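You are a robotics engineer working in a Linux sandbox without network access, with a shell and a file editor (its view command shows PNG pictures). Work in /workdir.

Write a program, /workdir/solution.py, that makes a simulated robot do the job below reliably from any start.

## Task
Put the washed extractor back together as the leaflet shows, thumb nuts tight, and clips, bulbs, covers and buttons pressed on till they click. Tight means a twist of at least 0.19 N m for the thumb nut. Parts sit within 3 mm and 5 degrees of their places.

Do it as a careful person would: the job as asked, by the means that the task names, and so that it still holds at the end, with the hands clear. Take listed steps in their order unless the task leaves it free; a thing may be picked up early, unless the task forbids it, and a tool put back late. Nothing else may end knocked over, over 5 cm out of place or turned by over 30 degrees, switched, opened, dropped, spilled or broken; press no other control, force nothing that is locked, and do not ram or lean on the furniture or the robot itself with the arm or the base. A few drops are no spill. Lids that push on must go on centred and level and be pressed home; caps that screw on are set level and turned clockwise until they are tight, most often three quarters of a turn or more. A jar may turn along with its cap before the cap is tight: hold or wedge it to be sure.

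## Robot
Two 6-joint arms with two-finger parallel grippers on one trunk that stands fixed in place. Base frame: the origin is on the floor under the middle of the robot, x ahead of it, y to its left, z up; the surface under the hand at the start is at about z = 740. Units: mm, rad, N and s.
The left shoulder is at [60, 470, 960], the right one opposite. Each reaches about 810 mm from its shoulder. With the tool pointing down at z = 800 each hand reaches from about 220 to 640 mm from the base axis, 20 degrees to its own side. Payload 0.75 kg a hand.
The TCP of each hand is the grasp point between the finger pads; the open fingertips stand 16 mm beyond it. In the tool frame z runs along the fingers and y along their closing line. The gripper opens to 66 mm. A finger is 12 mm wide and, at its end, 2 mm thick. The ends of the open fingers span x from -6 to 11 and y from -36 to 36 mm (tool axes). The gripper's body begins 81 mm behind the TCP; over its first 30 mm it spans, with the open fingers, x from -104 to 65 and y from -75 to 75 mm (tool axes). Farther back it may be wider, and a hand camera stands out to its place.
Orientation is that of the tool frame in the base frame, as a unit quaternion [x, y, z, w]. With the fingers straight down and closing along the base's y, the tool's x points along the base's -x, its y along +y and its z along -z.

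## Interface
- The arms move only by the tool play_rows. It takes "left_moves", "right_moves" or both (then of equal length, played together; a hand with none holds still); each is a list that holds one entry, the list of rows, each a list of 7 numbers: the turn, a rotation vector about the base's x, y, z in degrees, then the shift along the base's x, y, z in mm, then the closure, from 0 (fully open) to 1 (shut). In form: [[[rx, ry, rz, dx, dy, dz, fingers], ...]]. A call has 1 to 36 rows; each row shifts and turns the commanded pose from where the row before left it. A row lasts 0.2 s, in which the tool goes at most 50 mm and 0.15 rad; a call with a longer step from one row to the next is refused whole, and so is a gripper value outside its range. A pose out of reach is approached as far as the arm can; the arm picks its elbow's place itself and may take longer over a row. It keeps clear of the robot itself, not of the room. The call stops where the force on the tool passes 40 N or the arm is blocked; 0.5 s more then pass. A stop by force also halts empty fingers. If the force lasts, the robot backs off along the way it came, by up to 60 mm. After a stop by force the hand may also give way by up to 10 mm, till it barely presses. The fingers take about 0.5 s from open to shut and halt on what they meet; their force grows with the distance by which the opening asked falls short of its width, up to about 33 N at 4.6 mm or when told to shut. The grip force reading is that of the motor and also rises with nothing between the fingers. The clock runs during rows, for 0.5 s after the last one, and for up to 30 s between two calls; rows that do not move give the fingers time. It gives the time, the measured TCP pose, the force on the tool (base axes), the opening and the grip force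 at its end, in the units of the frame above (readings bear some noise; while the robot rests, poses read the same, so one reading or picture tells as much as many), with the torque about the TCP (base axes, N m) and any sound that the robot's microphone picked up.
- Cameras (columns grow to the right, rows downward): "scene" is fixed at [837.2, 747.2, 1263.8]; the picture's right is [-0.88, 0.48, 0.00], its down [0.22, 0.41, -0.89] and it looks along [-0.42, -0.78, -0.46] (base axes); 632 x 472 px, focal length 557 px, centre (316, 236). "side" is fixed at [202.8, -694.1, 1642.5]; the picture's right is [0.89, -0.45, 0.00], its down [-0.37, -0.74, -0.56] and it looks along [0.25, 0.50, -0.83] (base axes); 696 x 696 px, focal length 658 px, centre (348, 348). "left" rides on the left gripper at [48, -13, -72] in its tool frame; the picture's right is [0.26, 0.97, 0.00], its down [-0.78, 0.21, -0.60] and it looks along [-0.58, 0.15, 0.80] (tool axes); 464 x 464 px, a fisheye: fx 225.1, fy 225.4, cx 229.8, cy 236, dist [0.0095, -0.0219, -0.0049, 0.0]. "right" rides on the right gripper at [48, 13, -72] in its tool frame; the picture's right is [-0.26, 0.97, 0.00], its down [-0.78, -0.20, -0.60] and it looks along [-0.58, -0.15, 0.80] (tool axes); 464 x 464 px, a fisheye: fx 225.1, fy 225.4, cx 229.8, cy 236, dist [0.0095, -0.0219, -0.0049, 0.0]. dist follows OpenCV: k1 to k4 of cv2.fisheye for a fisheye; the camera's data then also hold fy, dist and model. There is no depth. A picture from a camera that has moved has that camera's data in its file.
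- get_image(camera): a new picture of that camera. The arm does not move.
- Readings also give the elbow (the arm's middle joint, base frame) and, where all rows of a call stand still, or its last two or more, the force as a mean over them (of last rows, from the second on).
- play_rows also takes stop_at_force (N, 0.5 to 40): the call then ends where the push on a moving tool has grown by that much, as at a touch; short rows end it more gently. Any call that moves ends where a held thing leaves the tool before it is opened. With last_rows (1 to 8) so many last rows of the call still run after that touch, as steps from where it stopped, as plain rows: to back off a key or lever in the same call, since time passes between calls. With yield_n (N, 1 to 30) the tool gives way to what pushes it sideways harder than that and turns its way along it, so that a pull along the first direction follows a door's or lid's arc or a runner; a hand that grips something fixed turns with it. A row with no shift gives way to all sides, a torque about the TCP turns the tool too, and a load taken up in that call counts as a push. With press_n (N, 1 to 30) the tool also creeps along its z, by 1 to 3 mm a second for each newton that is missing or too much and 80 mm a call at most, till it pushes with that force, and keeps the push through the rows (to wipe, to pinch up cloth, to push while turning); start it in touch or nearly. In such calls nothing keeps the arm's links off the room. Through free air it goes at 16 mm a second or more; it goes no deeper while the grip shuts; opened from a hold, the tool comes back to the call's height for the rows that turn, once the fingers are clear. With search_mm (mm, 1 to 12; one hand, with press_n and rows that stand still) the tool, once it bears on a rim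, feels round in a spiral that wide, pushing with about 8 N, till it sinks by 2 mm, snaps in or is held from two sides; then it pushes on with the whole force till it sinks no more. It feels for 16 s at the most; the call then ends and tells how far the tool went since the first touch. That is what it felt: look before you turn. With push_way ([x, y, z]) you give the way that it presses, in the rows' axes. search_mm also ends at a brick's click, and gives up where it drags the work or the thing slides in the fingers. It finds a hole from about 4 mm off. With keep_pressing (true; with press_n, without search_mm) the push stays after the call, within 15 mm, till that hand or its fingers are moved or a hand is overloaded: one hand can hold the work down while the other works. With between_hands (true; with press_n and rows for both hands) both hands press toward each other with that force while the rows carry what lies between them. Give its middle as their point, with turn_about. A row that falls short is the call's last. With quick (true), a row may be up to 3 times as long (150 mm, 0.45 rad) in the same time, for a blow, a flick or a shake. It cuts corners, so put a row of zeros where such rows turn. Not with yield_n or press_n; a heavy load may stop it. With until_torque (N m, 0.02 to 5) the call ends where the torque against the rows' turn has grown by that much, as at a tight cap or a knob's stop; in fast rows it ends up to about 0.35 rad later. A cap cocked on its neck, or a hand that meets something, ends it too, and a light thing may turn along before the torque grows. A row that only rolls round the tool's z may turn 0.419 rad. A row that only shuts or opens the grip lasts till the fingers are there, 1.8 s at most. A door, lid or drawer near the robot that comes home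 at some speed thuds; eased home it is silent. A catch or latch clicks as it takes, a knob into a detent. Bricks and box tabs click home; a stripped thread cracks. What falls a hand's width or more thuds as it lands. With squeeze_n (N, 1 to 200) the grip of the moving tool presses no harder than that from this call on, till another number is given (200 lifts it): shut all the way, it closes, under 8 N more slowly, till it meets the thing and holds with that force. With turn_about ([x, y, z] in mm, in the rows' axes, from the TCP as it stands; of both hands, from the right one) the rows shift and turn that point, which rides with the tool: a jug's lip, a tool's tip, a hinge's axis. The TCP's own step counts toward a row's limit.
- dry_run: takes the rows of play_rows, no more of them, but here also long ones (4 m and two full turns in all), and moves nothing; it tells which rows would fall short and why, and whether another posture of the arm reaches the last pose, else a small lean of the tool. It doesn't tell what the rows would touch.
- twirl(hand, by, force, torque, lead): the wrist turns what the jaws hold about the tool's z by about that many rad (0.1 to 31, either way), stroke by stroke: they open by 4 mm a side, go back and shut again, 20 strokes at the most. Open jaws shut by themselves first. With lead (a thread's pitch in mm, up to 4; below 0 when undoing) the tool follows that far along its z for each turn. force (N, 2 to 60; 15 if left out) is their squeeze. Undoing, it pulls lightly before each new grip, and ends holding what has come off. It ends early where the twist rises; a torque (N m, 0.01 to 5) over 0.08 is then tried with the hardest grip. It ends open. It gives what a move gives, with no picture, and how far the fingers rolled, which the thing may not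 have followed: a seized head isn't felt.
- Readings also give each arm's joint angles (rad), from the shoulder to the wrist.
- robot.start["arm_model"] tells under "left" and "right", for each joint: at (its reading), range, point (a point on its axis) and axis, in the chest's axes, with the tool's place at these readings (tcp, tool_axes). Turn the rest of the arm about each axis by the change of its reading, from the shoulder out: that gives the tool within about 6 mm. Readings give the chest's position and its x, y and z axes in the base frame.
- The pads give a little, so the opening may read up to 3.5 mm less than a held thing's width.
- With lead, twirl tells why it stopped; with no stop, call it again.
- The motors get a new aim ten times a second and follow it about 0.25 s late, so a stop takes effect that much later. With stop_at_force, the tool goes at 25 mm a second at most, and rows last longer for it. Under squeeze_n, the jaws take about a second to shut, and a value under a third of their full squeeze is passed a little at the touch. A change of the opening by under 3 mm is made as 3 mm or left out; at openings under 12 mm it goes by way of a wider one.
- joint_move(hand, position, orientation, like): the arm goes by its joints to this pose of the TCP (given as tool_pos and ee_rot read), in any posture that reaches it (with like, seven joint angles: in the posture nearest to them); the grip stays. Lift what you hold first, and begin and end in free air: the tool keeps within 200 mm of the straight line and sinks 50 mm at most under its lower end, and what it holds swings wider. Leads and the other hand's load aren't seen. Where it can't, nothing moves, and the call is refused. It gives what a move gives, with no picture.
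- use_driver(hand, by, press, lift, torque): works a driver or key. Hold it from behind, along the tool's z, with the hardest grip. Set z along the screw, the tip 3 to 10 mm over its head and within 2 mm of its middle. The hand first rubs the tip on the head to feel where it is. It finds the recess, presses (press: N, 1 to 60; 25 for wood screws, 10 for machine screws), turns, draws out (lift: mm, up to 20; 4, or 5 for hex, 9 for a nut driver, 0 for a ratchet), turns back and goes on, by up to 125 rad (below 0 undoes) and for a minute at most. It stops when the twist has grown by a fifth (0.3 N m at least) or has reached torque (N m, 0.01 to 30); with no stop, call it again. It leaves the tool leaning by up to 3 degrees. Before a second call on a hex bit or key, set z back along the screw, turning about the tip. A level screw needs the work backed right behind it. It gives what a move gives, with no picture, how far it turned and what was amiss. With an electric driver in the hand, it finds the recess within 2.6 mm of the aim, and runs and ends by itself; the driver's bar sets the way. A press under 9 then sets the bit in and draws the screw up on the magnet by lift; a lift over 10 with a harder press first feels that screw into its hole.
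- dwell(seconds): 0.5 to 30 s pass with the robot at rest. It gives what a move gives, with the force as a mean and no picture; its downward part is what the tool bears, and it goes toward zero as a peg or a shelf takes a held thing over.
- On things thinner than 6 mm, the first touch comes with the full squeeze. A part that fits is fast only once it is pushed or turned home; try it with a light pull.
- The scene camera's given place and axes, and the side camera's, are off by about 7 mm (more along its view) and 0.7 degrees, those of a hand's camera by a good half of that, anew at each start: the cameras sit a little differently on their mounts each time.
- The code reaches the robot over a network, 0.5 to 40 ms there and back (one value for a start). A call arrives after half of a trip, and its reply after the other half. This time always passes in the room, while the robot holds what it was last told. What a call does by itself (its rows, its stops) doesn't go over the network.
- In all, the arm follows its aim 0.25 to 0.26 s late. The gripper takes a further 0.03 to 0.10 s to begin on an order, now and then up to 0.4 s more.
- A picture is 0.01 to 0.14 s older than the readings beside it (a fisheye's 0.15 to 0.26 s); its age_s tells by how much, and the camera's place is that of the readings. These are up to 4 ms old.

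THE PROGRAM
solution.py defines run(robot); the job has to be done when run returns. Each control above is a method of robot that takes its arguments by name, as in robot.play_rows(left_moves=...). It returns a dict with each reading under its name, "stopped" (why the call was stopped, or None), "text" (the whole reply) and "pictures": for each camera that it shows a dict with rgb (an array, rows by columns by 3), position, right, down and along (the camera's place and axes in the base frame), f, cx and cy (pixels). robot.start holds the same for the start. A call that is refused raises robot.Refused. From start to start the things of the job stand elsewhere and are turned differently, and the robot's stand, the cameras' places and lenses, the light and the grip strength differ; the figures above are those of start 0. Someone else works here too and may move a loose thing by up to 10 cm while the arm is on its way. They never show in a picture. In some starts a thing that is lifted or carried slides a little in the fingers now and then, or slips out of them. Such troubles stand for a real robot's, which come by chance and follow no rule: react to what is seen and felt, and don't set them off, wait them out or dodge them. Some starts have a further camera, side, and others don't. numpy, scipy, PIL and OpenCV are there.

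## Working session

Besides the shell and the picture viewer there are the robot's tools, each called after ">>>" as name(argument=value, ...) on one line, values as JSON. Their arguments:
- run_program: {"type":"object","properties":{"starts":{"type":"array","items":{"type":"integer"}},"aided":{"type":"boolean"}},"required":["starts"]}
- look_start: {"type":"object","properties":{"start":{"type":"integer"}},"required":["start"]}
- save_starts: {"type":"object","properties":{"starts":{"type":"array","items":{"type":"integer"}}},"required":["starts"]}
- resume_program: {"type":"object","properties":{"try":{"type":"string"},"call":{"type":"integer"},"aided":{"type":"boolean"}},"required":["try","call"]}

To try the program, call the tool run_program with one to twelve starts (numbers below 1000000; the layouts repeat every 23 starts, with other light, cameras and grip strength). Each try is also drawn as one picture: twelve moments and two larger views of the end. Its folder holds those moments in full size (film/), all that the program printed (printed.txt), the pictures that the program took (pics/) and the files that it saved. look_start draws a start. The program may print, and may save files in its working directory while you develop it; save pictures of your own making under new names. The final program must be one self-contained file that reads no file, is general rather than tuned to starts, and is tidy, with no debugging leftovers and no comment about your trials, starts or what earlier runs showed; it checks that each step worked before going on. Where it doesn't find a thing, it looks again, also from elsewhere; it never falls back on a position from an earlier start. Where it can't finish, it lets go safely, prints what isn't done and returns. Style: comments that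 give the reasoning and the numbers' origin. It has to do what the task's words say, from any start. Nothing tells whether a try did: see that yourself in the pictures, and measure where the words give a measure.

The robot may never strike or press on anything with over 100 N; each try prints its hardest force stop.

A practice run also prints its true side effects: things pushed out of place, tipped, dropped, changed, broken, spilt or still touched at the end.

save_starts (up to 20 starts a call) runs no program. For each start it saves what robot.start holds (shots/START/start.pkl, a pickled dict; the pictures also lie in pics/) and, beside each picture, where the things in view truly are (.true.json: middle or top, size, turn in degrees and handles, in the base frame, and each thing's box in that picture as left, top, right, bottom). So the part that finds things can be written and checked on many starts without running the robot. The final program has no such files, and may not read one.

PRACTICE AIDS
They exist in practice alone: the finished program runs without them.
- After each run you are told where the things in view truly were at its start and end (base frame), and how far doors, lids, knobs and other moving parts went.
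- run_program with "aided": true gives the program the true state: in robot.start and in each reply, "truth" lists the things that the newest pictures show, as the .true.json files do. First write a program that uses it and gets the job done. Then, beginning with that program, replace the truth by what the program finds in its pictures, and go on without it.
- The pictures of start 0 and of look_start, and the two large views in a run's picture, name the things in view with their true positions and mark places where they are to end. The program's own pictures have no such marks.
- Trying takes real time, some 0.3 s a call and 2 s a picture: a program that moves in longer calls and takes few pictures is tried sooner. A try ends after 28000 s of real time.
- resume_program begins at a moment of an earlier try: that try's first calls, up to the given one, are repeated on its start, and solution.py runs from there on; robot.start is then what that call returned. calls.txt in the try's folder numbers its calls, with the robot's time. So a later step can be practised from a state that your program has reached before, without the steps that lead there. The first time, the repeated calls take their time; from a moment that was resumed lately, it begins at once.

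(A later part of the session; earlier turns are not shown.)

```bash
cd /workdir && cat src/35_parts.py src/40_arm.py
```

```text
# ----------------------------------------------------------------------------------------------
# The loose parts. Sizes are measured in the hand cameras' pictures; a part's origin is the middle
# of its foot.
# ----------------------------------------------------------------------------------------------

TRAY_FLOOR = 4.0
# Tones: mixes of red, green and blue in which a part is lighter than what lies round it. Those
# that sum to zero are blind to shadows.
YELLOWISH, REDDISH, GREENISH, BLUISH, TEAL = (1, 0, -1), (1, -1, 0), (-0.5, 1, -0.5), (0, -1, 1), (-1, 0.5, 0.5)
DARK, LIGHT, GREYISH = (-0.33, -0.33, -0.33), (1, 0, 0), (1, -0.5, 0)


class Kind:
    """solids: its shape; marks: edges on its upper side; face: points where it has its colour
    (red, green and blue in shares of 300); contrast: its tone against the table or a tray, in
    log units; period: the turn after which it looks the same, 0 if it is round."""

    def __init__(self, name, solids, marks, face, colour, tone, contrast, period=0.0, plain=()):
        self.name, self.solids, self.marks, self.face = name, [*solids, *plain], marks, face[:, :3]
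        self.colour, self.tone, self.contrast, self.period = np.array(colour), tone, contrast, period
        self.toned, self.plain = solids, plain  # the plain solids have another colour
        self.rims = np.vstack([s.rim(z) for s in self.solids for z in (s.low, s.high)])
        self.height, self.radius = self.rims[:, 2].max(), np.hypot(*self.rims[:, :2].T).max()

    def edges(self, picture, things=(), toned=True):
        """For a Fit: the outline, in the part's tone or in any change of colour, and the marks."""
        def in_view(T):
            eye = apply(inverse(T), picture.pose[:3, 3])
            groups = [(outline(self.toned, self.plain, eye), self.tone if toned else None)]
            groups += [(outline(self.plain, self.toned, eye), None)] if self.plain else []
            groups += [(marks[marks[:, 2] < eye[2] - 15], tone) for marks, tone in self.marks]
            return [(E[picture.unhidden(apply(T, E[:, :3]), things)], tone) for E, tone in groups if len(E)]

        return in_view

    def evidence(self, picture, edges, T, shifts):
        """For each shift of the part at T: how many of its edge samples show their contrast, and
        how many are in view."""
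        shown = count = np.zeros(len(shifts))
        for samples, tone in edges(T):
            strength, free = picture.strengths(T, samples, shifts, tone, self.contrast)
            shown, count = shown + (free * strength).sum(1), count + free.sum(1)
        return shown, count

    def locate(self, picture, edges, guesses, shifts, fit, odds=None):
        """The best fit from the places where the edges show best; edge fitting alone would catch
        on a mesh or a tray's rim. `fit` refines a pose; `odds` tells how much support an unlikely
        one has to have beyond the others."""
        def score(T, shifts=np.zeros((1, 3))):
            shown, count = self.evidence(picture, edges, T, shifts)
            return shown - (0.35 + (odds(T) if odds else 0)) * count

        scores = [score(T, shifts) for T in guesses]
        fits = [fit(shifted(guesses[i], shifts[scores[i].argmax()])) for i in np.argsort([-s.max() for s in scores])[:3]]
        return max(fits, key=lambda f: score(f.pose)[0] + 0.5 * f.support * f.count)

    def clearness(self, picture, edges, fit):
        """From 0 to 1: how well a fit's edges lie on those of the picture, and show their
        contrast. A mesh frays a third of them."""
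        shown, count = self.evidence(picture, edges, fit.pose, np.zeros((1, 3)))
        frayed = any(tone is MESH for _, tone in self.marks)
        return float(min(1, fit.support * min(1, shown[0] / max(0.85 * count[0], 1)) * (1.45 if frayed else 1)))

    def likeness(self, picture, T, things=()):
        """From 0 to 1: how well the colour fits."""
        spots = apply(T, self.face)
        spots = spots[picture.sees(spots, things)]
        if len(spots) < 3:
            return 0.0
        colour = np.median(picture.sample(picture.raw, picture.pixels(spots)), 0) / picture.cast + 1e-3
        if norm(self.colour - 100) < 10 and (colour.mean() > 90 if self.tone is DARK else colour.mean() < 50):
            return 0.0  # black and grey differ in lightness alone
        allowed = 7 + 0.2 * norm(self.colour - 100)
        return float(np.exp(-0.5 * (norm(300 * colour / colour.sum() - self.colour) / allowed) ** 2))


def button(name, colour, tone, contrast):
    return Kind(name + " button", [Cylinder(10, 0, 18)], [(circle(0, 0, 18, 10), None)], circle(0, 0, 18, 4), colour, tone, contrast)


EARS = [(0, -65), (0, 65)]
IMPELLER = Kind("impeller", [Cylinder(50, 0, 28)], [(np.vstack([circle(0, 0, 28, 41, 5), circle(0, 0, 18, 11), circle(0, 0, 18, 3.2)]), None)],
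                circle(0, 0, 28, 45), (63, 93, 143), BLUISH, 0.3)
GUARD = Kind("guard", [Cylinder(57, 0, 3), Cylinder(10, 3, 20)] + [Cylinder(11, 0, 3, *e) for e in EARS],
             [(np.vstack([circle(0, 0, 20, 10)] + [circle(*e, 3, 3.4) for e in EARS]), None)], circle(0, 0, 20, 5), (101, 100, 99), REDDISH, 0.12, np.pi)
CHARCOAL = Kind("charcoal filter", [Box(34, 55, 0, 8), Box(4, 19.5, 8, 23)], [(rectangle(0, 0, 8, 29.3, 50.5), MESH)], rectangle(0, 0, 8, 22, 42), (97, 98, 105), DARK, 0.7, np.pi)
GREASE = Kind("grease filter", [Box(40, 55, 0, 5), Box(4, 22, 5, 22)], [(rectangle(0, 0, 5, 34.7, 49.9), MESH)], rectangle(0, 0, 5, 26, 42), (97, 99, 104), GREYISH, 0.15, np.pi)
CUP = Kind("grease cup", [Box(30.2, 17.1, 27, 30.5, corner=6.5), Box(28.3, 16.7, 0, 27, corner=6.5)],
           [(hole(Box(27.4, 14.1, 0, 0, corner=2.5).rim(31.8)), LIGHT)], rectangle(0, 0, 30, 27, 14), (150, 100, 50), YELLOWISH, 0.6, np.pi)
NUT = Kind("thumb nut", [Cylinder(12.4, 3.5, 15), Cylinder(7.5, 0, 3.5)], [(hole(circle(0, 0, 15, 3.15)), LIGHT), (circle(0, 0, 15, 12.4), None)], circle(0, 0, 15, 7.5), (134, 112, 54), YELLOWISH, 0.6)
CLIP = Kind("clip", [Cylinder(14.5, 0, 2.5), Cylinder(7.8, 2.5, 19)], [], circle(0, 0, 19, 4), (97, 98, 105), DARK, 0.6)
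BULB = Kind("bulb", [Cylinder(8.1, 9.4, 24.3), Cylinder(6.7, 24.3, 26.6), Cylinder(5.2, 26.6, 28.8)], [(circle(0, 0, 28.8, 5), None)],
            np.vstack([circle(0, 0, z, 3) for z in (15, 21)]), (122, 112, 66), YELLOWISH, 0.4, plain=[Cylinder(6.1, 0, 9.4)])
COVER = Kind("lamp cover", [Cylinder(21.5, 0, 35)], [(circle(0, 0, 35, 21.5), None)], circle(0, 0, 35, 12), (96, 100, 104), LIGHT, 0.25)
BUTTONS = {"red": button("red", (182, 61, 57), REDDISH, 0.7), "green": button("green", (82, 141, 77), GREENISH, 0.35),
           "yellow": button("yellow", (145, 123, 33), YELLOWISH, 0.9)}
PALE = (GUARD, GREASE, COVER, *BUTTONS.values())  # their tone doesn't tell them from the body
COUNTS = {IMPELLER: 1, GUARD: 1, CHARCOAL: 2, GREASE: 2, CUP: 1, NUT: 3, CLIP: 2, BULB: 2, COVER: 2, **{b: 1 for b in BUTTONS.values()}}


def aligned(kind, T, like):
    """Of the poses in which the part looks as at T, the one turned most nearly like another."""
    D = T[:3, :3].T @ like[:3, :3]
    spin = np.arctan2(D[1, 0] - D[0, 1], D[0, 0] + D[1, 1])
    return T @ pose(rot_z(spin - wrap(spin, kind.period) if kind.period else spin))


class Sighting:
    def __init__(self, kind, T, merit):
        self.kind, self.pose, self.merit = kind, T, merit

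    @property
    def middle(self):
        return apply(self.pose, (0, 0, self.kind.height / 2))


def is_lying(T):
    return bool(abs(T[2, 2]) < 0.5)


def lying(kind, middle, yaw, floor):
    """A round part on its side, its top toward yaw; its x points down."""
    R = rot_z(yaw) @ rot_y(np.pi / 2)
    return pose(R, np.array([*middle[:2], floor + kind.radius]) - R[:, 2] * kind.height / 2)


def floor_under(picture, middle, radius):
    """The trays are teal; the table is grey."""
    ring = circle(middle[0], middle[1], TABLE, radius + 4)[:, :3]
    colour = picture.sample(picture.raw, picture.pixels(ring[picture.sees(ring)])) / picture.cast
    return TABLE + TRAY_FLOOR * (len(colour) > 0 and np.mean(colour[:, 1] > 1.11 * colour[:, 0]) > 0.4)


class PlanView:
    """A picture laid on a level plane a little over the table, in logs of its colours."""
    STEP = 2.5

    def __init__(self, picture, height, around, span, things):
        self.grid = level_grid(around[:2] - span, around[:2] + span, TABLE + height, self.STEP)
        uv = picture.pixels(self.grid)
        self.logs = np.log(picture.sample(picture.raw, uv) / picture.cast + 15)
        self.free = picture.sample(picture.free, uv).astype(np.float32)
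        for solids, T in things:
            back = inverse(T)
            self.free.flat[hidden(solids, apply(back, self.grid.reshape(-1, 3)), apply(back, picture.pose[:3, 3]))] = 0

    def blobs(self, kind, mix):
        """Places and turns at which a band just inside the part's footprint is lighter in a mix
        of the colours than a band just outside."""
        skip = 2 if kind.radius > 40 else 1
        tone, free = (self.logs @ np.array(mix, np.float32))[::skip, ::skip], self.free[::skip, ::skip].copy()
        best, turn = np.zeros_like(tone), np.zeros_like(tone)
        for yaw, bands in footprints(kind, skip * self.STEP):
            means = []
            for band in bands:
                total, share = (cv2.filter2D(a, -1, band, borderType=cv2.BORDER_CONSTANT) for a in (tone * free, free))
                means.append(np.where(share > 0.5, total / np.maximum(share, 0.5), np.nan))
            score = np.nan_to_num(means[0] - means[1]) / kind.contrast
            best, turn = np.maximum(best, score), np.where(score > best, yaw, turn)
        peaks = np.argwhere((best > 0.45) & (best == cv2.dilate(best, np.ones((9, 9)))))
        return [(self.grid[skip * i, skip * j], turn[i, j]) for i, j in sorted(peaks, key=lambda ij: -best[tuple(ij)])[:6]]


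@functools.cache
def footprints(kind, step):
    half, out = step * np.ceil((kind.radius + 9) / step), []
    window = level_grid((-half, -half), (half + 1, half + 1), 0, step)
    for yaw in np.arange(0, kind.period + 1e-3, 10 * DEG)[:18]:
        off = np.min([s.beside(window.reshape(-1, 3) @ rot_z(yaw)) for s in kind.solids], 0).reshape(window.shape[:2])
        out.append((yaw, [(band / band.sum()).astype(np.float32) for band in ((off < -1) & (off > -7), (off > 3) & (off < 9))]))
    return out


def spread_out(span, step, first, second):
    """Shifts on a round grid in the plane of two directions."""
    a, b = np.mgrid[-span:span + 0.01:step, -span:span + 0.01:step].reshape(2, -1, 1)
    return (a * first + b * second)[np.hypot(a, b)[:, 0] <= span]


def fit_resting(picture, kind, guess, things, span=0.0, turns=(0,), leeway=1.0):
    """Fit a part that rests on a level surface, whose height is known to a millimetre or two. It
    may lie so many mm from the guess, turned by about one of these degrees. Where the part is
    expected, its colour gets some leeway."""
    spins, edges, middle = kind.period > 0 or is_lying(guess), kind.edges(picture, things, kind is not GUARD), apply(guess, (0, 0, kind.height / 2))
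    spread = [10, 10, 1.2, 0.3 * DEG, 0.3 * DEG, (20 if spins else 0.1) * DEG]

    def fit(T):
        return Fit(picture, T, edges, (4, 3, 2) if span else (7, 4, 3, 2), T, spread, doubt=0.3)

    guesses = [turned(guess, rot_z(a * DEG), middle) for a in (turns if spins else (0,))]
    best = kind.locate(picture, edges, guesses, spread_out(span, 1.5, *np.eye(3)[:2]), fit) if span else fit(guess)
    in_view = picture.sees(apply(best.pose, kind.rims[:, :3]), things).mean()
    return Sighting(kind, best.pose, kind.clearness(picture, edges, best) * min(1, leeway * kind.likeness(picture, best.pose, things)) * min(1, 1.3 * in_view))


def fit_held(picture, kind, guess, pad, things):
    """Fit a part between the pads. It can slide there and pivot about their closing line, but
    hardly move otherwise; it is taken to have stayed as it was unless the picture says it hasn't."""
    edges, axes = kind.edges(picture, things, kind not in PALE), picture.tool[:3, :3]

    def fit(T, slide=3.0, pivot=4.0):
        return Fit(picture, T, edges, (4, 3, 2, 2), T, [slide, 0.7, slide, 0.7 * DEG, pivot * DEG, 1.2 * DEG], axes, doubt=0.3)

    def odds(T):  # a small part's outline tells little of its pivot
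        return 5 * norm(gap(guess, T)[3:]) / kind.radius

    still = fit(guess, 1.0, 1.0 if kind.radius < 25 else 2.5)
    if still.support > 0.88:
        return still
    pivots = [turned(guess, from_rotvec(axes[:, 1] * a * DEG), pad) for a in np.arange(-48, 49, 4 if kind.radius > 25 else 8)]
    moved = kind.locate(picture, edges, pivots, spread_out(10.5, 1.5, axes[:, 0], axes[:, 2]), fit, odds)
    return moved if moved.support > still.support + 0.07 + odds(moved.pose) else still


def detect(picture, kinds, around, span, things):
    """The parts of these kinds that the picture shows within a span of a place, each with a merit."""
    out, plans = [], {}
    for kind in kinds:
        height = 5 if kind.solids[0].high < 10 else 18 if kind.solids[0].high >= 28 else 10
        if height not in plans:
            plans[height] = PlanView(picture, height, around, span, things)
        mixes = [kind.tone] + [LIGHT] * (kind is GUARD)  # on the grey table it differs in lightness alone
        for middle, yaw in (blob for mix in mixes for blob in plans[height].blobs(kind, mix)):
            floor = floor_under(picture, middle, kind.radius)
            upright = pose(rot_z(yaw), [*middle[:2], floor])
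            if kind is BULB:  # the blob is its glass alone
                guesses = [(lying(kind, middle, 0, floor), 6, range(0, 360, 20)), (upright, 9, (0,))]
            else:  # the cup is so tall and the guard so open that their blobs tell little
                guesses = [(upright, *{CUP: (12, range(0, 180, 12)), GUARD: (6, range(0, 180, 9))}.get(kind, (0, (0,))))]
            out += [fit_resting(picture, kind, T, things, off, turns) for T, off, turns in guesses if kind.likeness(picture, T, things) > 0.05]
    for sighting in out:  # on its side, seen from its end, a bulb looks much as if it stood
        sighting.merit *= 0.65 if sighting.kind is BULB and not is_lying(sighting.pose) else 1
    return [s for s in out if s.merit > 0.25]


# ----------------------------------------------------------------------------------------------
# One arm: readings, pictures and motion
# ----------------------------------------------------------------------------------------------

FULL_OPENING = 66.0
PAD = np.array([4.0, 0.0, 12.0])  # the point of the tool that is brought onto a part's axis
SQUEEZE = 30  # N, a little under the gripper's full force
STIFFNESS = 1000 * np.array([90, 240, 310, 55, 140, 100])  # of the joints in N mm a radian, from how a pushing tool gives way
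# A finger in the tool frame, y counted outward from its pad: two convex pieces, and three edges
# of its outline with the background on their left. Measured in the hand cameras' pictures.
BLADE = np.array([(-0.8, 0, 16), (9, 0, 16), (9, 2, 16), (-0.8, 2, 16), (-21, 6, -40), (18, 23, -30), (18, 5, -30),
                  (-29, 10, -64), (14, 28, -52)])
KNUCKLE = np.array([(x, y, z) for y in (6, 28) for x, z in ((20, -37), (25, -43), (27, -49), (15, -78), (-27, -75))])
FINGER_EDGES = np.vstack([line((-15.1, 4.0, -23.2), (-0.8, 0, 16), 2.5), line((-0.8, 0, 16), (9, 0, 16), 1),
                          line((9, 2, 16), (14.5, 14.3, -11.6), 2.5)])


def both_fingers(points, opening):
    one = points + [0, opening / 2, 0]
    return one, one * [1, -1, 1]


class Arm:
    def __init__(self, robot, name):
        self.robot, self.name, self.side = robot, name, 1 if name == "left" else -1
        start = robot.start
        self.kin = Kinematics(start["arm_model"][name], np.array(start["chest position"]).round())
        self.offsets = np.zeros(6)  # true joint angles less the read ones
        self.slack = np.zeros(6)  # where in its dead band each joint's command stands
        self.load = np.zeros(6)  # how much farther it stands, to make the tool push
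        self.closure, self.sounds = 0.0, ""
        self.failed = []  # tool poses at which something went wrong
        self.cast = np.ones(3, np.float32)
        heading = self.side * 5 * DEG  # parked high over its own side, out of the other arm's way
        self.parking = pose(tool_axes(heading, 0), self.kin.shoulder + 330 * toward(heading) + 30 * UP)
        self.read(start)
        self.given_mount = inverse(self.kin.forward(self.q)) @ Picture(start["pictures"][name]).given
        self.mount = self.given_mount.copy()  # the camera's true pose in the tool frame

    def read(self, reply):
        name = self.name
        self.q = self.kin.solve(pose(Rotation.from_quat(reply[name + "_ee_rot"]).as_matrix(), reply[name + "_tool_pos"]))
        self.width = reply[name + "_width"]
        self.force = np.array(reply[name + "_wrist_force"])
        self.reply = reply
        self.sounds += "".join(text for text in reply["text"].splitlines() if text.startswith("heard"))

    @property
    def pose(self):
        return self.kin.forward(self.q + self.offsets)

    # ---- pictures

    def look(self):
        self.read(self.robot.dwell(seconds=0.6))  # a picture is up to 0.26 s old, and the arm creeps on after a move
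        return self.develop(Picture(self.robot.get_image(camera=self.name)["pictures"][self.name]))

    def develop(self, picture, margin=2):
        """Give a picture its true pose and strike out the fingers, with a margin in pixels."""
        if not hasattr(picture, "q"):
            picture.q, picture.width = self.kin.solve(picture.given @ inverse(self.given_mount)), self.width
        picture.tool = self.kin.forward(picture.q + self.offsets)
        picture.pose, picture.cast = picture.tool @ self.mount, self.cast
        covered = np.zeros_like(picture.disc)
        covered[415:] = 1  # the gripper's rail
        for piece in (*both_fingers(BLADE, picture.width), *both_fingers(KNUCKLE, picture.width)):
            P = apply(inverse(self.mount), piece)
            P = P[cv2.convexHull((P[:, :2] / np.maximum(P[:, 2:], 1)).astype(np.float32), returnPoints=False)[:, 0]]
            border = np.linspace(P, np.roll(P, -1, 0), 6, endpoint=False, axis=1).reshape(-1, 3)
            cv2.fillPoly(covered, [np.round(picture.project(border)).astype(np.int32)], 1)
        picture.free = picture.disc & (1 - cv2.dilate(covered, np.ones((2 * margin + 1,) * 2, np.uint8)))
        return picture

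    def fit_fingers(self, pictures):
        """Where the open fingers stand before the camera. In the mean of many pictures they alone
        stay sharp. The mount is off by some millimetres, but hardly turned."""
        view, mean = copy.copy(pictures[0]), np.mean([p.pale() for p in pictures], 0)
        view.pose, view.free = self.given_mount, view.disc
        one = FINGER_EDGES + [0, view.width / 2, 0, 0, 0, 0]
        edges = [(np.vstack([one, one * [1, -1, 1, -1, 1, -1]]), mean)]
        fits = [Fit(view, pose(p=shift), lambda T: edges, (14, 10, 7, 5, 3, 2, 2), pose(), [5] * 3 + [0.2 * DEG] * 3)
                for shift in np.vstack([np.zeros(3), 5 * np.eye(3), -5 * np.eye(3)])]
        return max(fits, key=lambda fit: fit.support)

    # ---- motion

    def play(self, rows, **options):
        self.read(self.robot.play_rows(**{self.name + "_moves": [rows]}, **options))
        return self.reply

    def still(self, count):
        return [[0, 0, 0, 0, 0, 0, self.closure]] * count

    def rows(self, A, B):
        shift, turn = B[:3, 3] - A[:3, 3], to_rotvec(B[:3, :3] @ A[:3, :3].T)
        n = int(max(norm(shift) / 49, norm(turn) / 0.148)) + 1  # a row may go 50 mm and 0.15 rad
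        return [[*(turn / DEG / n).tolist(), *(shift / n).tolist(), self.closure]] * n

    def dead_band(self):
        """Half the angle by which a joint's command can move before friction lets the joint
        follow, as slow ramps show it; the shoulder's grows with its load."""
        reach = norm(self.kin.wrist(self.pose)[:2])
        return np.array([0.23, 0.68 + 0.3 * (reach - 450) / 150, 0.47, 0.07, 0.06, 0.19]) * DEG

    def command(self, q):
        """The pose to ask for so that the joints come to read q: the arm's weight bends the
        shoulder, the elbow and the wrist by so many degrees."""
        T, axes, _ = self.kin.links(q)
        reach, lever = norm(self.kin.wrist(T)[:2]), axes[4] @ np.cross(UP, T[:3, 2])
        return self.kin.forward(q - np.array([0, 1.13 + 0.41 * (reach - 450) / 150, 0.55, 0, 0.5 * lever, 0]) * DEG)

    def drive(self, goals, rest=1, forces=None, **options):
        """Take the arm through true joint angles, pushing with a force at each if any is given;
        tells whether it got through. Each joint's command runs ahead of the joint by its dead
        band, so that the joint turns round when the path does; that of a joint which is to stay
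        goes to the middle of the band, where small errors don't move it."""
        band, start, q, slack, rows = self.dead_band(), self.q, self.q + self.load, self.slack, []
        if forces is not None:
            goals = [goal + self.kin.jacobian(goal, apply(self.kin.forward(goal), PAD))[:3].T @ force / STIFFNESS for goal, force in zip(goals, forces)]
        command = self.command(q + slack)
        for goal in np.array(goals) - self.offsets:
            slack = np.where(np.abs(goal - q) > 0.05 * DEG, np.sign(goal - q) * np.maximum(band, slack * np.sign(goal - q)), 0.6 * slack)
            q, target = goal, self.command(goal + slack)
            rows += self.rows(command, target)
            command = target
        rows += self.still(rest)
        for first in range(0, len(rows), 36):
            if self.play(rows[first:first + 36], **options)["stopped"]:
                self.slack = self.load = np.zeros(6)  # after a stop the command is the measured pose
                return False
        self.load = (q - self.q) * (forces is not None)
        stuck = (np.abs(self.q - start) < 0.12 * DEG) & (forces is None)
        self.slack = np.where(stuck, np.clip(slack + q - self.q, -2 * band, 2 * band), np.clip(slack, -band, band))
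        return True

    def follow(self, path, **options):
        return self.drive([self.kin.solve(T) for T in path], **options)

    def line(self, T, step=25.0, **options):
        return self.follow(self.kin.straight(self.pose, T, step), **options)

    def swing(self, T, **options):
        return self.follow(self.kin.swing(self.pose, T), **options)

    def steer(self, T, point, **options):
        """A short move that brings a point of the tool to where it would be at T. The waist and
        the shoulder stick most, so the wrist takes up small errors by leaning a little."""
        now = self.pose
        rise = (apply(T, point) - apply(now, point))[2]
        base = raised(now, rise) if abs(rise) > 1.5 else now
        error = np.r_[apply(T, point) - apply(base, point), to_rotvec(T[:3, :3] @ base[:3, :3].T)]
        if norm(error[:3]) > 4 or norm(error[3:]) > 2 * DEG:
            return self.line(T, 12, **options)
        q = self.kin.solve(base)
        weights = 1 / np.array([0.25, 0.25, 0.7, 1.2 * DEG, 1.2 * DEG, 0.5 * DEG])
        ease = np.array([0.15, 0.3 if abs(rise) > 3 else 0.1, 0.5, 2, 2, 1]) * DEG
        A = weights[:, None] * self.kin.jacobian(q, apply(base, point)) * ease
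        step = ease * np.linalg.solve(A.T @ A + np.eye(6), A.T @ (weights * error))
        return self.drive(np.linspace(self.q + self.offsets, q + step, int(abs(rise) / 10) + 2)[1:], **options)

    def settle(self, T, point, within=1.0, tries=4):
        """Correct by the readings until the point is within so many mm sideways, twice that in height."""
        for _ in range(tries):
            near = norm((apply(T, point) - apply(self.pose, point)) * [1, 1, 0.5]) < within and norm(gap(self.pose, T)[3:]) < 1.5 * DEG
            if near or not self.steer(T, point):
                break

    def press(self, force):
        """Push straight down with so many N. Merely aiming lower would also push sideways, as hard
        as downward when the hand leans."""
        self.drive([self.q + self.offsets] * 8, 3, np.linspace(0, -force * UP, 9)[1:])

    def relax(self):
        """Stop pushing, or the hand would drop when it opens. The joints' friction keeps a few N up."""
        self.play(self.rows(self.command(self.q + self.slack + self.load), self.command(self.q)) + self.still(1))
        self.slack = self.load = np.zeros(6)

    def feel(self, span):
        """Push down lightly, feeling round for a hole within so many mm."""
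        if not self.play(self.still(5), press_n=8, push_way=[0, 0, -1], search_mm=span)["stopped"]:
            self.play(self.still(5), press_n=1, push_way=[0, 0, -1])
        self.slack = self.load = np.zeros(6)

    def preset(self, opening):
        """The opening for the moves to come."""
        self.closure = float(np.clip(1 - opening / FULL_OPENING, 0, 1))

    def open(self, opening, rest=3):
        self.preset(opening)
        self.play(self.still(rest))

    def shut(self, squeeze=SQUEEZE):
        self.preset(0)
        self.play(self.still(4), squeeze_n=squeeze)

    def within_reach(self, T, spare=24):
        """T, drawn toward the shoulder as far as needed."""
        while self.kin.reach_left(T) < spare:
            T = shifted(T, -4 * toward(self.kin.bearing(T[:3, 3])))
        return T

    @property
    def parked(self):
        return norm(gap(self.pose, self.parking)[:3]) < 40

    def park(self):
        if not self.parked:
            self.swing(self.parking)


def calibrate(arms, views, fingers, body):
    """Joint offsets, camera mounts and the body's pose that explain the views, each an arm, a
    picture and the body's pose in the camera. The spreads are what the readings are off by."""
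    noise = np.array([0.6] * 3 + [0.15 * DEG] * 3)
    spread = np.array([1, 1, 1, 2.5, 2.5, 2.5]) * DEG
    units = np.array([1, 1, 1, DEG, DEG, DEG])

    def adopt(x):
        for arm, own in zip(arms, x[4:].reshape(2, 12)):
            arm.offsets = own[:6] * spread
            arm.mount = inverse(fingers[arm].pose @ small(own[6:] * units)) @ arm.given_mount
        return pose(rot_z(yaw_of(body) + x[3] * DEG), [*(body[:2, 3] + x[:2]), TABLE + BODY_HEIGHT + x[2]])

    def misfit(x):
        back = inverse(adopt(x))
        out = [gap(inverse(M), back @ arm.kin.forward(p.q + arm.offsets) @ arm.mount) / noise for arm, p, M in views]
        for arm, own in zip(arms, x[4:].reshape(2, 12)):
            out += [own[:6], (own[6:] * units) @ np.linalg.cholesky(fingers[arm].information)]
        return np.concatenate(out + [x[:4] / [50, 50, 3, 10]])

    return adopt(least_squares(misfit, np.zeros(28), loss="soft_l1", f_scale=2).x)
```

```bash
cd /workdir && cat src/60_survey.py src/65_scene.py src/70_plan.py
```

```text
# ----------------------------------------------------------------------------------------------
# The first look round
# ----------------------------------------------------------------------------------------------

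def locate_body(arms, robot):
    """A first pose of the body, good to a few centimetres."""
    pictures = [arm.develop(Picture(robot.start["pictures"][arm.name]), 20) for arm in arms]
    fits = [search_body(p, body_guesses(p)) for p in pictures]
    for arm in arms:
        arm.park()
    elsewhere = [(arm, y) for y in (60, 260) for arm in arms]
    while not any(fit.support > 0.6 and fit.count > 150 for fit in fits):
        if not elsewhere:
            return None
        arm, y = elsewhere.pop(0)
        arm.swing(pose(tool_axes(0, 15 * DEG), (400, arm.side * y, 1000)))
        picture = arm.develop(arm.look(), 20)
        fits = [search_body(picture, body_guesses(picture))]
        arm.park()
    best = max(fits, key=lambda fit: fit.support ** 3 * fit.count).pose
    return pose(rot_z(yaw_of(best)), [*best[:2, 3], TABLE + BODY_HEIGHT])


def survey_poses(arm, body):
    """In along the near part of the arm's side, round the body with the wrist turned every way
    (which tells the joints' offsets apart), and to and fro over the middle and the far part."""
    side, z = arm.side, TABLE + 180
    near = [pose(tool_axes(side * heading * DEG, 0), (390, side * y, z)) for y, heading in ((570, 0), (380, -15), (190, 15), (20, -20))]
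    aim, over = body[:3, 3] + [-10, side * 50, 0], []
    for turn, tilt, height in ((85, 12, 120), (40, 35, 110), (0, -8, 150), (-40, 35, 110), (-85, 12, 120)):
        heading = arm.kin.bearing(aim) + side * turn * DEG
        over.append(pose(tool_axes(heading, tilt * DEG), aim + height * (UP - 0.7 * np.tan(tilt * DEG) * toward(heading))))
    spots = [(body[0, 3] + 100, side * body[1, 3] + 70, 26), (520, 230, 12), (510, 410, 10), (510, 590, 10), (650, 540, 28), (640, 330, 28)]
    far = [pose(tool_axes(arm.kin.bearing((x, side * y)), tilt * DEG), (x, side * y, z)) for x, y, tilt in spots]
    return [arm.within_reach(T) for T in near + over + far]


def body_views(pictures, body, rough):
    """The body's pose in the camera for each picture that shows much of it from near by."""
    views = []
    for arm, picture in pictures:
        if arm.develop(picture).sees(apply(body, TOP_EDGES[:, :3])).sum() < 200 or norm(gap(picture.pose, body)[:3]) > 400:
            continue
        guesses = [body]
        if rough:
            guesses += [T for T in body_guesses(picture) if norm(gap(T, body) * [1, 1, 1, 300, 300, 300]) < 150]
        fit = search_body(picture, guesses)
        if fit.support > 0.75 and fit.count > 150:
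            views.append((arm, picture, inverse(picture.pose) @ fit.pose))
    return views


def survey(arms, body):
    """Pictures of the whole table; they also calibrate the arms. Gives them and the body's pose."""
    pictures, fingers = [], {}
    for arm in arms:
        own = []
        for T in survey_poses(arm, body):
            arm.swing(T)
            own.append(arm.look())
        arm.park()
        fingers[arm] = arm.fit_fingers(own)
        arm.mount = inverse(fingers[arm].pose) @ arm.given_mount
        pictures += [(arm, picture) for picture in own]
    for rough in (True, False):
        views = body_views(pictures, body, rough)
        body = calibrate(arms, views, fingers, body)
    for arm in arms:
        arm.cast = colour_cast([picture for owner, picture, _ in views if owner is arm], body)
    return [arm.develop(picture) for arm, picture in pictures], body


# ----------------------------------------------------------------------------------------------
# What stands where
# ----------------------------------------------------------------------------------------------

LEAFLET = [Box(40, 200, 0, 308, x=40)]  # leaning back by 26 degrees, with its prop behind it
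TRAY = Box(173, 118, 0, 14, corner=10)
TRAY_HOLLOW = Box(170, 115, 0, 99, corner=7)
STAND = [Cylinder(12, 0, 9)]
HOLES = [Cylinder(54.4, -36, 99, *FAN), Box(31.8, 18.9, -18, 99, *POCKET)] + [Box(36, 57, -33, 99, *well) for well in WELLS]
FITTINGS = ([Cylinder(3, 0, 14, *p) for p in STUDS] + [Cylinder(3, 0, 11, *p) for p in (*PEGS, *DISCS.values())]
            + [Cylinder(r, 0, h, *p) for p in SOCKETS for r, h in ((10.5, 9), (17.5, 4))])


def find_leaflet(pictures, body):
    """Its foot is a light line against its own shadow, some way behind the body."""
    x, y, yaw = (a.reshape(-1, 1, 1) for a in np.meshgrid(np.arange(150, 330, 4), np.arange(-80, 81, 40), np.arange(-24, 25, 2) * DEG))
    back = np.concatenate([np.cos(yaw), np.sin(yaw), 0 * yaw], 2)
    foot = np.concatenate([body[0, 3] + x, body[1, 3] + y, TABLE + 0 * x], 2)
    P = (foot + np.linspace(-195, 195, 14)[:, None] * np.cross(UP, back)).reshape(-1, 3)
    step, total, count = 4 * np.repeat(back[:, 0], 14, 0), np.zeros(len(P)), np.zeros(len(P))
    for picture in pictures:
        if norm(picture.pose[:2, 3] - body[:2, 3]) < 250:
            pale, shown = np.log(picture.pale() + 15), picture.sees(P, [(BODY, body)])
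            behind, before = (picture.sample(pale, picture.pixels(P + s * step)) for s in (1, -1))
            total, count = total + shown * np.clip(behind - before, -0.2, 0.2), count + shown
    best = (total / (count + 1)).reshape(-1, 14).sum(1).argmax()
    return pose(rot_z(yaw[best, 0, 0]) @ rot_y(26 * DEG), foot[best, 0])


def fit_tray(pictures, guess, things):
    """The mean of its poses in the pictures taken over it, each weighed by what it tells."""
    information, pull = np.eye(6), np.zeros(6)
    for picture in pictures:
        if norm(picture.pose[:2, 3] - guess[:2, 3]) < 250:
            E = outline([TRAY], [], apply(inverse(guess), picture.pose[:3, 3]))
            edges = [(E[picture.unhidden(apply(guess, E[:, :3]), things)], TEAL)]
            fit = Fit(picture, guess, lambda T: edges, (12, 8, 5, 3, 2), guess, [10, 10, 1.5, 0.3 * DEG, 0.3 * DEG, 3 * DEG])
            if fit.support > 0.6:
                information, pull = information + fit.information, pull + fit.information @ gap(guess, fit.pose)
    return guess @ small(np.linalg.solve(information, pull) * [1, 1, 0, 0, 0, 1])


class Ground:
    """The table seen from above, each spot from the picture that shows it best: the trays, the
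    small stands on them, and where it is flat."""
    STEP = 4.0

    def __init__(self, pictures, things, parts):
        self.grid = level_grid((180, -760), (860, 760), TABLE + TRAY_FLOOR, self.STEP)
        P = self.grid.reshape(-1, 3)
        blur, colour = np.full(len(P), np.inf), np.zeros((len(P), 3), np.float32)
        for picture in pictures:
            d = picture.pose[:3, 3] - P
            own = (d * d).sum(1) / d[:, 2]
            better = np.flatnonzero(own < blur)
            better = better[picture.sees(P[better], things)]
            blur[better], colour[better] = own[better], picture.sample(picture.raw, picture.pixels(P[better])) / picture.cast
        red, green, blue = cv2.split(cv2.blur(colour.reshape(self.grid.shape), (2, 2)) + 1)
        teal = (green > 1.11 * red) & (np.abs(blue / green - 1.03) < 0.1) & (green > 60)
        grey = (np.abs(red / green - 1) < 0.06) & (np.abs(blue / green - 1) < 0.09) & (green > 60) & (green < 185)
        self.trays = []
        for border in cv2.findContours(cv2.morphologyEx(teal.astype(np.uint8), cv2.MORPH_OPEN, np.ones((2, 2))), cv2.RETR_EXTERNAL, cv2.CHAIN_APPROX_SIMPLE)[0]:
            middle, size, turn = cv2.minAreaRect(border)
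            if np.all(np.abs(np.sort(size)[::-1] * self.STEP / 2 - TRAY.half) < 30):
                guess = pose(rot_z((turn + 90 * (size[0] < size[1])) * DEG), [*(P[0, :2] + np.array(middle) * self.STEP), TABLE])
                self.trays.append(fit_tray(pictures, guess, things))
        floor = np.where(grey.ravel(), TABLE, np.nan)
        for T in self.trays:
            off = TRAY.beside(apply(inverse(T), P))
            floor[off < 8] = np.nan
            floor[off < -8] = TABLE + TRAY_FLOOR
        self.floor = floor.reshape(teal.shape)
        self.stands = self.find_stands(teal, green, parts)

    @property
    def front(self):
        """Where the table begins, along x."""
        return self.grid[0, np.argmax(np.isfinite(self.floor[np.abs(self.grid[:, 0, 1]) < 450]).mean(0) > 0.5), 0]

    def find_stands(self, teal, lightness, parts):
        """Dark spots on the trays that are no parts."""
        on_tray = self.floor > TABLE
        spots = on_tray & (lightness > 5) & (lightness < 0.62 * np.median(lightness[teal])) if on_tray.any() else on_tray
        _, _, sizes, middles = cv2.connectedComponentsWithStats(spots.astype(np.uint8))
        found = self.grid[0, 0] + self.STEP * np.c_[middles, np.zeros(len(middles))][1:][sizes[1:, cv2.CC_STAT_AREA] >= 7]
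        return [spot for spot in found if all(distance(p.kind.solids, apply(inverse(p.pose), [spot]))[0] > 8 for p in parts)]

    def floor_at(self, P):
        column, row = np.round((P[:, :2] - self.grid[0, 0, :2]) / self.STEP).astype(int).T
        return self.floor[row.clip(0, self.floor.shape[0] - 1), column.clip(0, self.floor.shape[1] - 1)]


def look_at_all(picture, kinds, things):
    """Sightings in the middle of a picture, their merits lowered where they are far or seen aslant."""
    eye, ray = picture.pose[:3, 3], picture.pose[:3, :3] @ picture.ray((232, 140))
    sightings = detect(picture, kinds, eye + ray * (TABLE - eye[2]) / min(ray[2], -0.6), 260, things)
    for sighting in sightings:
        d = eye - sighting.middle
        sighting.merit *= min(1, 300 / norm(d)) * min(1, 1.2 * d[2] / norm(d))
    return sightings


def overlap(a, b):
    """Whether two sightings claim the same room."""
    big, little = sorted((a, b), key=lambda s: -s.kind.radius)
    inner = apply(inverse(big.pose), little.middle[None])
    return distance(big.kind.solids[:1], inner * [1, 1, 0] + big.kind.solids[0].high * UP)[0] < 0.6 * little.kind.radius


def pool(sightings, wanted, known=()):
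    """The likeliest parts, so many of each kind. A sighting gains by others that agree with it."""
    def worth(sighting):
        same = sorted((s.merit for s in sightings if s.kind is sighting.kind and norm(s.middle - sighting.middle) < 7), reverse=True)
        return sighting.merit + 0.15 * sum(same[:3]) + 0.15 * (sighting.kind.radius > 40)

    found = []
    for sighting in sorted((s for s in sightings if s.merit > 0.4), key=worth, reverse=True):
        if sum(s.kind is sighting.kind for s in found) < wanted.get(sighting.kind, 0) and not any(overlap(sighting, s) for s in (*found, *known)):
            found.append(sighting)
    return found


# ----------------------------------------------------------------------------------------------
# Grips, and the room that they need
# ----------------------------------------------------------------------------------------------

TILTS = (0, 8, 15, 21, 27, 32, 36, 40, 44, 48, 52, -10, -20, -28, -35)
STEEP = (40, 45, 50, 55, 60, -40, -45)  # a lying bulb is stood up by leaning the hand the other way
BULB_GRIP = 18.5  # the pads' middle over its foot
ALL_ROUND = range(0, 360, 15)
# How a standing part is gripped: the lowest fingertip's height over its foot, and the width
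# between the pads for each heading of the hand in the part's frame.
TAB = {90: 8, 270: 8, 0: 39, 180: 39}
GRIPS = {kind: (tip, width if isinstance(width, dict) else dict.fromkeys(ALL_ROUND, width)) for kind, tip, width in (
    (IMPELLER, 7, 22), (GUARD, 8, 22), (CHARCOAL, 12, TAB), (GREASE, 10, {90: 8, 270: 8, 0: 44, 180: 44}), (CUP, 22, {0: 33, 180: 33}),
    (NUT, 4, 24.6), (CLIP, 8, 15.6), (BULB, 14, 16), (COVER, 15, 43), *((b, 7, 20) for b in BUTTONS.values()))}
HOLLOWS = {IMPELLER: [Cylinder(41, 3, 99)]}
ROBOT_BASE = [Box(180, 700, 0, 880)]  # the hand is kept out of this by the arm's own control


def edge_points(corners, pairs, step):
    return np.vstack([np.linspace(corners[a], corners[b], int(norm(corners[a] - corners[b]) / step) + 2) for a, b in pairs])


def box_points(low, high, step):
    axes = [np.linspace(a, b, int((b - a) / step) + 2) for a, b in zip(low, high)]
    return np.stack(np.meshgrid(*axes), -1).reshape(-1, 3)


FINGER_POINTS = np.vstack([edge_points(BLADE, ((0, 1), (2, 3), (0, 4), (1, 6), (2, 5), (3, 7), (5, 8)), 6), KNUCKLE])
# The gripper's body fills its given bounds only as a cross: the rail, a housing, the camera.
HAND_POINTS = np.vstack([box_points((-24, -75, -111), (24, 75, -77), 14), box_points((-104, -24, -130), (-45, 24, -91), 14),
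                         *(np.linspace((x, -25, z), (x, 25, z), 7) for x, z in ((45, -75), (56, -68), (66, -77), (58, -90)))])


@functools.cache
def hand_cloud(opening):
    """Points on the gripper, and the room that each should have: more the farther it is from the tips."""
    points = np.vstack([*both_fingers(FINGER_POINTS, opening), HAND_POINTS])
    return points, 1.5 + 0.04 * np.linalg.norm(points - [4, 0, 16], axis=1).clip(0, 100) * (points[:, 2] < 8)


def tilt_of(T):
    """In degrees; above 0 the camera is on the hand's lower side."""
    return np.degrees(np.arctan2(-T[..., 2, 0], -T[..., 2, 2]))


@functools.cache
def grasp(kind, heading, tilt):
    """The tool's pose in the frame of a standing part."""
    R = tool_axes(heading * DEG, tilt * DEG)
    drop = -((BLADE[:2] - PAD) @ R[2]).min()
    return pose(R, (GRIPS[kind][0] + drop if kind is not BULB else BULB_GRIP) * UP - R @ PAD)


@dataclasses.dataclass
class Grip:
    """A tool pose on a part. Two grips have the same key if the part sits alike in the fingers.
    Askew, the pads turn the part as they close; lift is how far over its place it is let go."""
    key: object
    tool: np.ndarray
    width: float
    cost: float = 0.0
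    askew: float = 0.0
    lift: float = 0.0
    opening: float = None


@functools.cache
def standing_grips(kind, lifts):
    """Every way to have a standing part in the hand, in its frame."""
    out = []
    for (heading, width), lift in itertools.product(GRIPS[kind][1].items(), lifts):
        ends = kind in (CHARCOAL, GREASE) and heading % 180 == 0  # a tab's ends give a poor hold on its turn
        for tilt in TILTS if kind is not BULB else {*TILTS, *STEEP}:
            out.append(Grip((tilt, heading % 180) if kind.period else tilt, raised(grasp(kind, heading, tilt), lift), width, 12 * ends + lift, lift=lift))
    return out


@functools.cache
def lying_grips(kind, picking):
    """Every way to have a lying part in the hand, in a level frame at its foot with x toward its
    top. Only a square hold by its sides serves to stand it up; any other can bring it nearer."""
    def grip(key, heading, tilt, along, width, askew):
        R = tool_axes((heading + askew) * DEG, tilt * DEG)
        return Grip(key, pose(R, (along, 0, 0) - R @ PAD), width, 1.5 * abs(askew) + 15 * (width > 2 * kind.radius), askew * DEG)

    out = []
    for askew in (0, 15, -15, 30, -30, 45, -45) if picking else (0,):
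        for heading, tilt in itertools.product((0, 180), TILTS):
            out.append(grip((tilt, heading), heading, tilt, BULB_GRIP, 2 * kind.radius, askew))
            out += [grip((tilt, heading + 90), heading + 90, tilt, kind.height / 2, kind.height, askew)] if abs(askew) < 20 else []
        out += [grip(key, 180 * (key < 0), key - 90 * np.sign(key), BULB_GRIP, 2 * kind.radius, askew) for key in STEEP if abs(askew) < 20]
    return out


class Obstacles:
    """Things for the hand to keep clear of: each its solids, the hollows in them and its pose."""

    def __init__(self, things):
        self.things = [(solids, hollows, inverse(T)) for solids, hollows, T in things]
        corners = [apply(T, bounds(tuple(solids))) for solids, _, T in things]
        self.low, self.high = np.array([c.min(0) for c in corners]), np.array([c.max(0) for c in corners])

    def room(self, P, wanted, cap=0.0):
        """How much more room than wanted the tightest of the points has, up to a cap; any value
        below zero if it has less."""
        wanted, columns = np.broadcast_to(wanted, len(P)), np.ascontiguousarray(P.T)
        least = min(cap, 3 * (columns[2] - TABLE - wanted).min() + 2)
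        low, high = self.low - wanted.max() - cap, self.high + wanted.max() + cap
        for i in np.flatnonzero(((low < columns.max(1)) & (high > columns.min(1))).all(1)):
            near = ((columns > low[i, :, None]) & (columns < high[i, :, None])).all(0)
            if least >= 0 and near.any():
                solids, hollows, back = self.things[i]
                inside = apply(back, P[near])
                d = distance(solids, inside)
                least = min(least, ((np.maximum(d, -distance(hollows, inside)) if hollows else d) - wanted[near]).min())
        return least


@functools.cache
def bounds(solids):
    """The corners of a box round some solids."""
    P = np.vstack([s.rim(z)[:, :3] for s in solids for z in (s.low, s.high)])
    return np.array(list(itertools.product(*zip(P.min(0), P.max(0)))))


def strain(arm, tools):
    """What each of a stack of tool poses costs by the arm's posture, also 25 mm higher, and by what
    went wrong near it; infinite if it can't be taken."""
    spare = np.minimum(arm.kin.spare(tools), arm.kin.spare(pose(p=25 * UP) @ tools))
    q, tilt = arm.kin.solve(tools).T / DEG, tilt_of(tools)
    grazing = np.maximum(0, tilt - 27) + 2 * np.maximum(0, tilt - 40)  # the camera then sees the work nearly edge on
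    cost = (abs(tilt) + grazing + 0.6 * np.maximum(0, 40 - spare) + 6 * np.maximum(0, 10 - spare) + 0.04 * abs(q[5]) + 0.05 * abs(q[3])
            + 0.5 * np.maximum(0, 28 - q[4]))
    for failed in arm.failed:
        cost += 60 * (np.linalg.norm((tools - failed) * [64, 64, 64, 1], axis=(1, 2)) < 35)  # 35 mm or 22 degrees
    return np.where(spare < 0, np.inf, cost)


def tightness(obstacles, grip):
    """What a grip costs by what stands round it and over it, and the opening to come and go with."""
    width = grip.width / np.cos(grip.askew) + 14 * abs(np.tan(grip.askew))
    for play, share, cost in ((14, 1.0, 0), (8, 0.4, 60)):  # with a poorer margin where it has to be
        opening = min(FULL_OPENING, round(width + play))
        points, wanted = hand_cloud(opening)
        least = obstacles.room(apply(grip.tool, points), share * wanted, 8)
        if least >= 0:
            least = obstacles.room(apply(raised(grip.tool, 30), points), share * wanted, least)
        if least >= 0:
            return cost + 3 * (8 - least), opening
    return np.inf, None


class Options:
    """An arm's grips on a part at one pose, by key. The costly check for room is made on demand."""

    def __init__(self, arm, kind, T, obstacles, picking=False, lifts=(0,), weight=1.0):
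        self.obstacles, self.by_key, self.checked = obstacles, {}, {}
        if is_lying(T):
            grips, T = lying_grips(kind, picking), pose(rot_z(np.arctan2(T[1, 2], T[0, 2])), T[:3, 3])
        else:
            grips = standing_grips(kind, lifts)
        tools = T @ np.array([grip.tool for grip in grips])
        for grip, tool, cost in zip(grips, tools, strain(arm, tools)):
            if cost < np.inf:
                self.by_key.setdefault(grip.key, []).append(dataclasses.replace(grip, tool=tool, cost=weight * (grip.cost + cost)))
        self.rank()

    def rank(self):
        for some in self.by_key.values():
            some.sort(key=lambda grip: grip.cost)
        self.bound = {key: some[0].cost for key, some in self.by_key.items()}

    def best(self, key):
        if key not in self.checked:
            best = None
            for grip in self.by_key[key]:
                if best and grip.cost >= best.cost:
                    break
                more, grip.opening = tightness(self.obstacles, grip)
                grip.cost += more
                best = cheapest([best, grip]) if grip.opening else best
            self.checked[key] = best
        return self.checked[key]

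    def easiest(self):
        best = None
        for key in sorted(self.bound, key=self.bound.get):
            if not best or self.bound[key] < best.cost:
                best = cheapest([best, self.best(key)])
        return best


def cheapest(things):
    return min(filter(None, things), key=lambda thing: thing.cost, default=None)


def cost_of(thing):
    return thing.cost if thing else np.inf


def easiest(options):
    """The cost of the easiest of all arms' grips."""
    return cost_of(cheapest(own.easiest() for own in options.values()))
```

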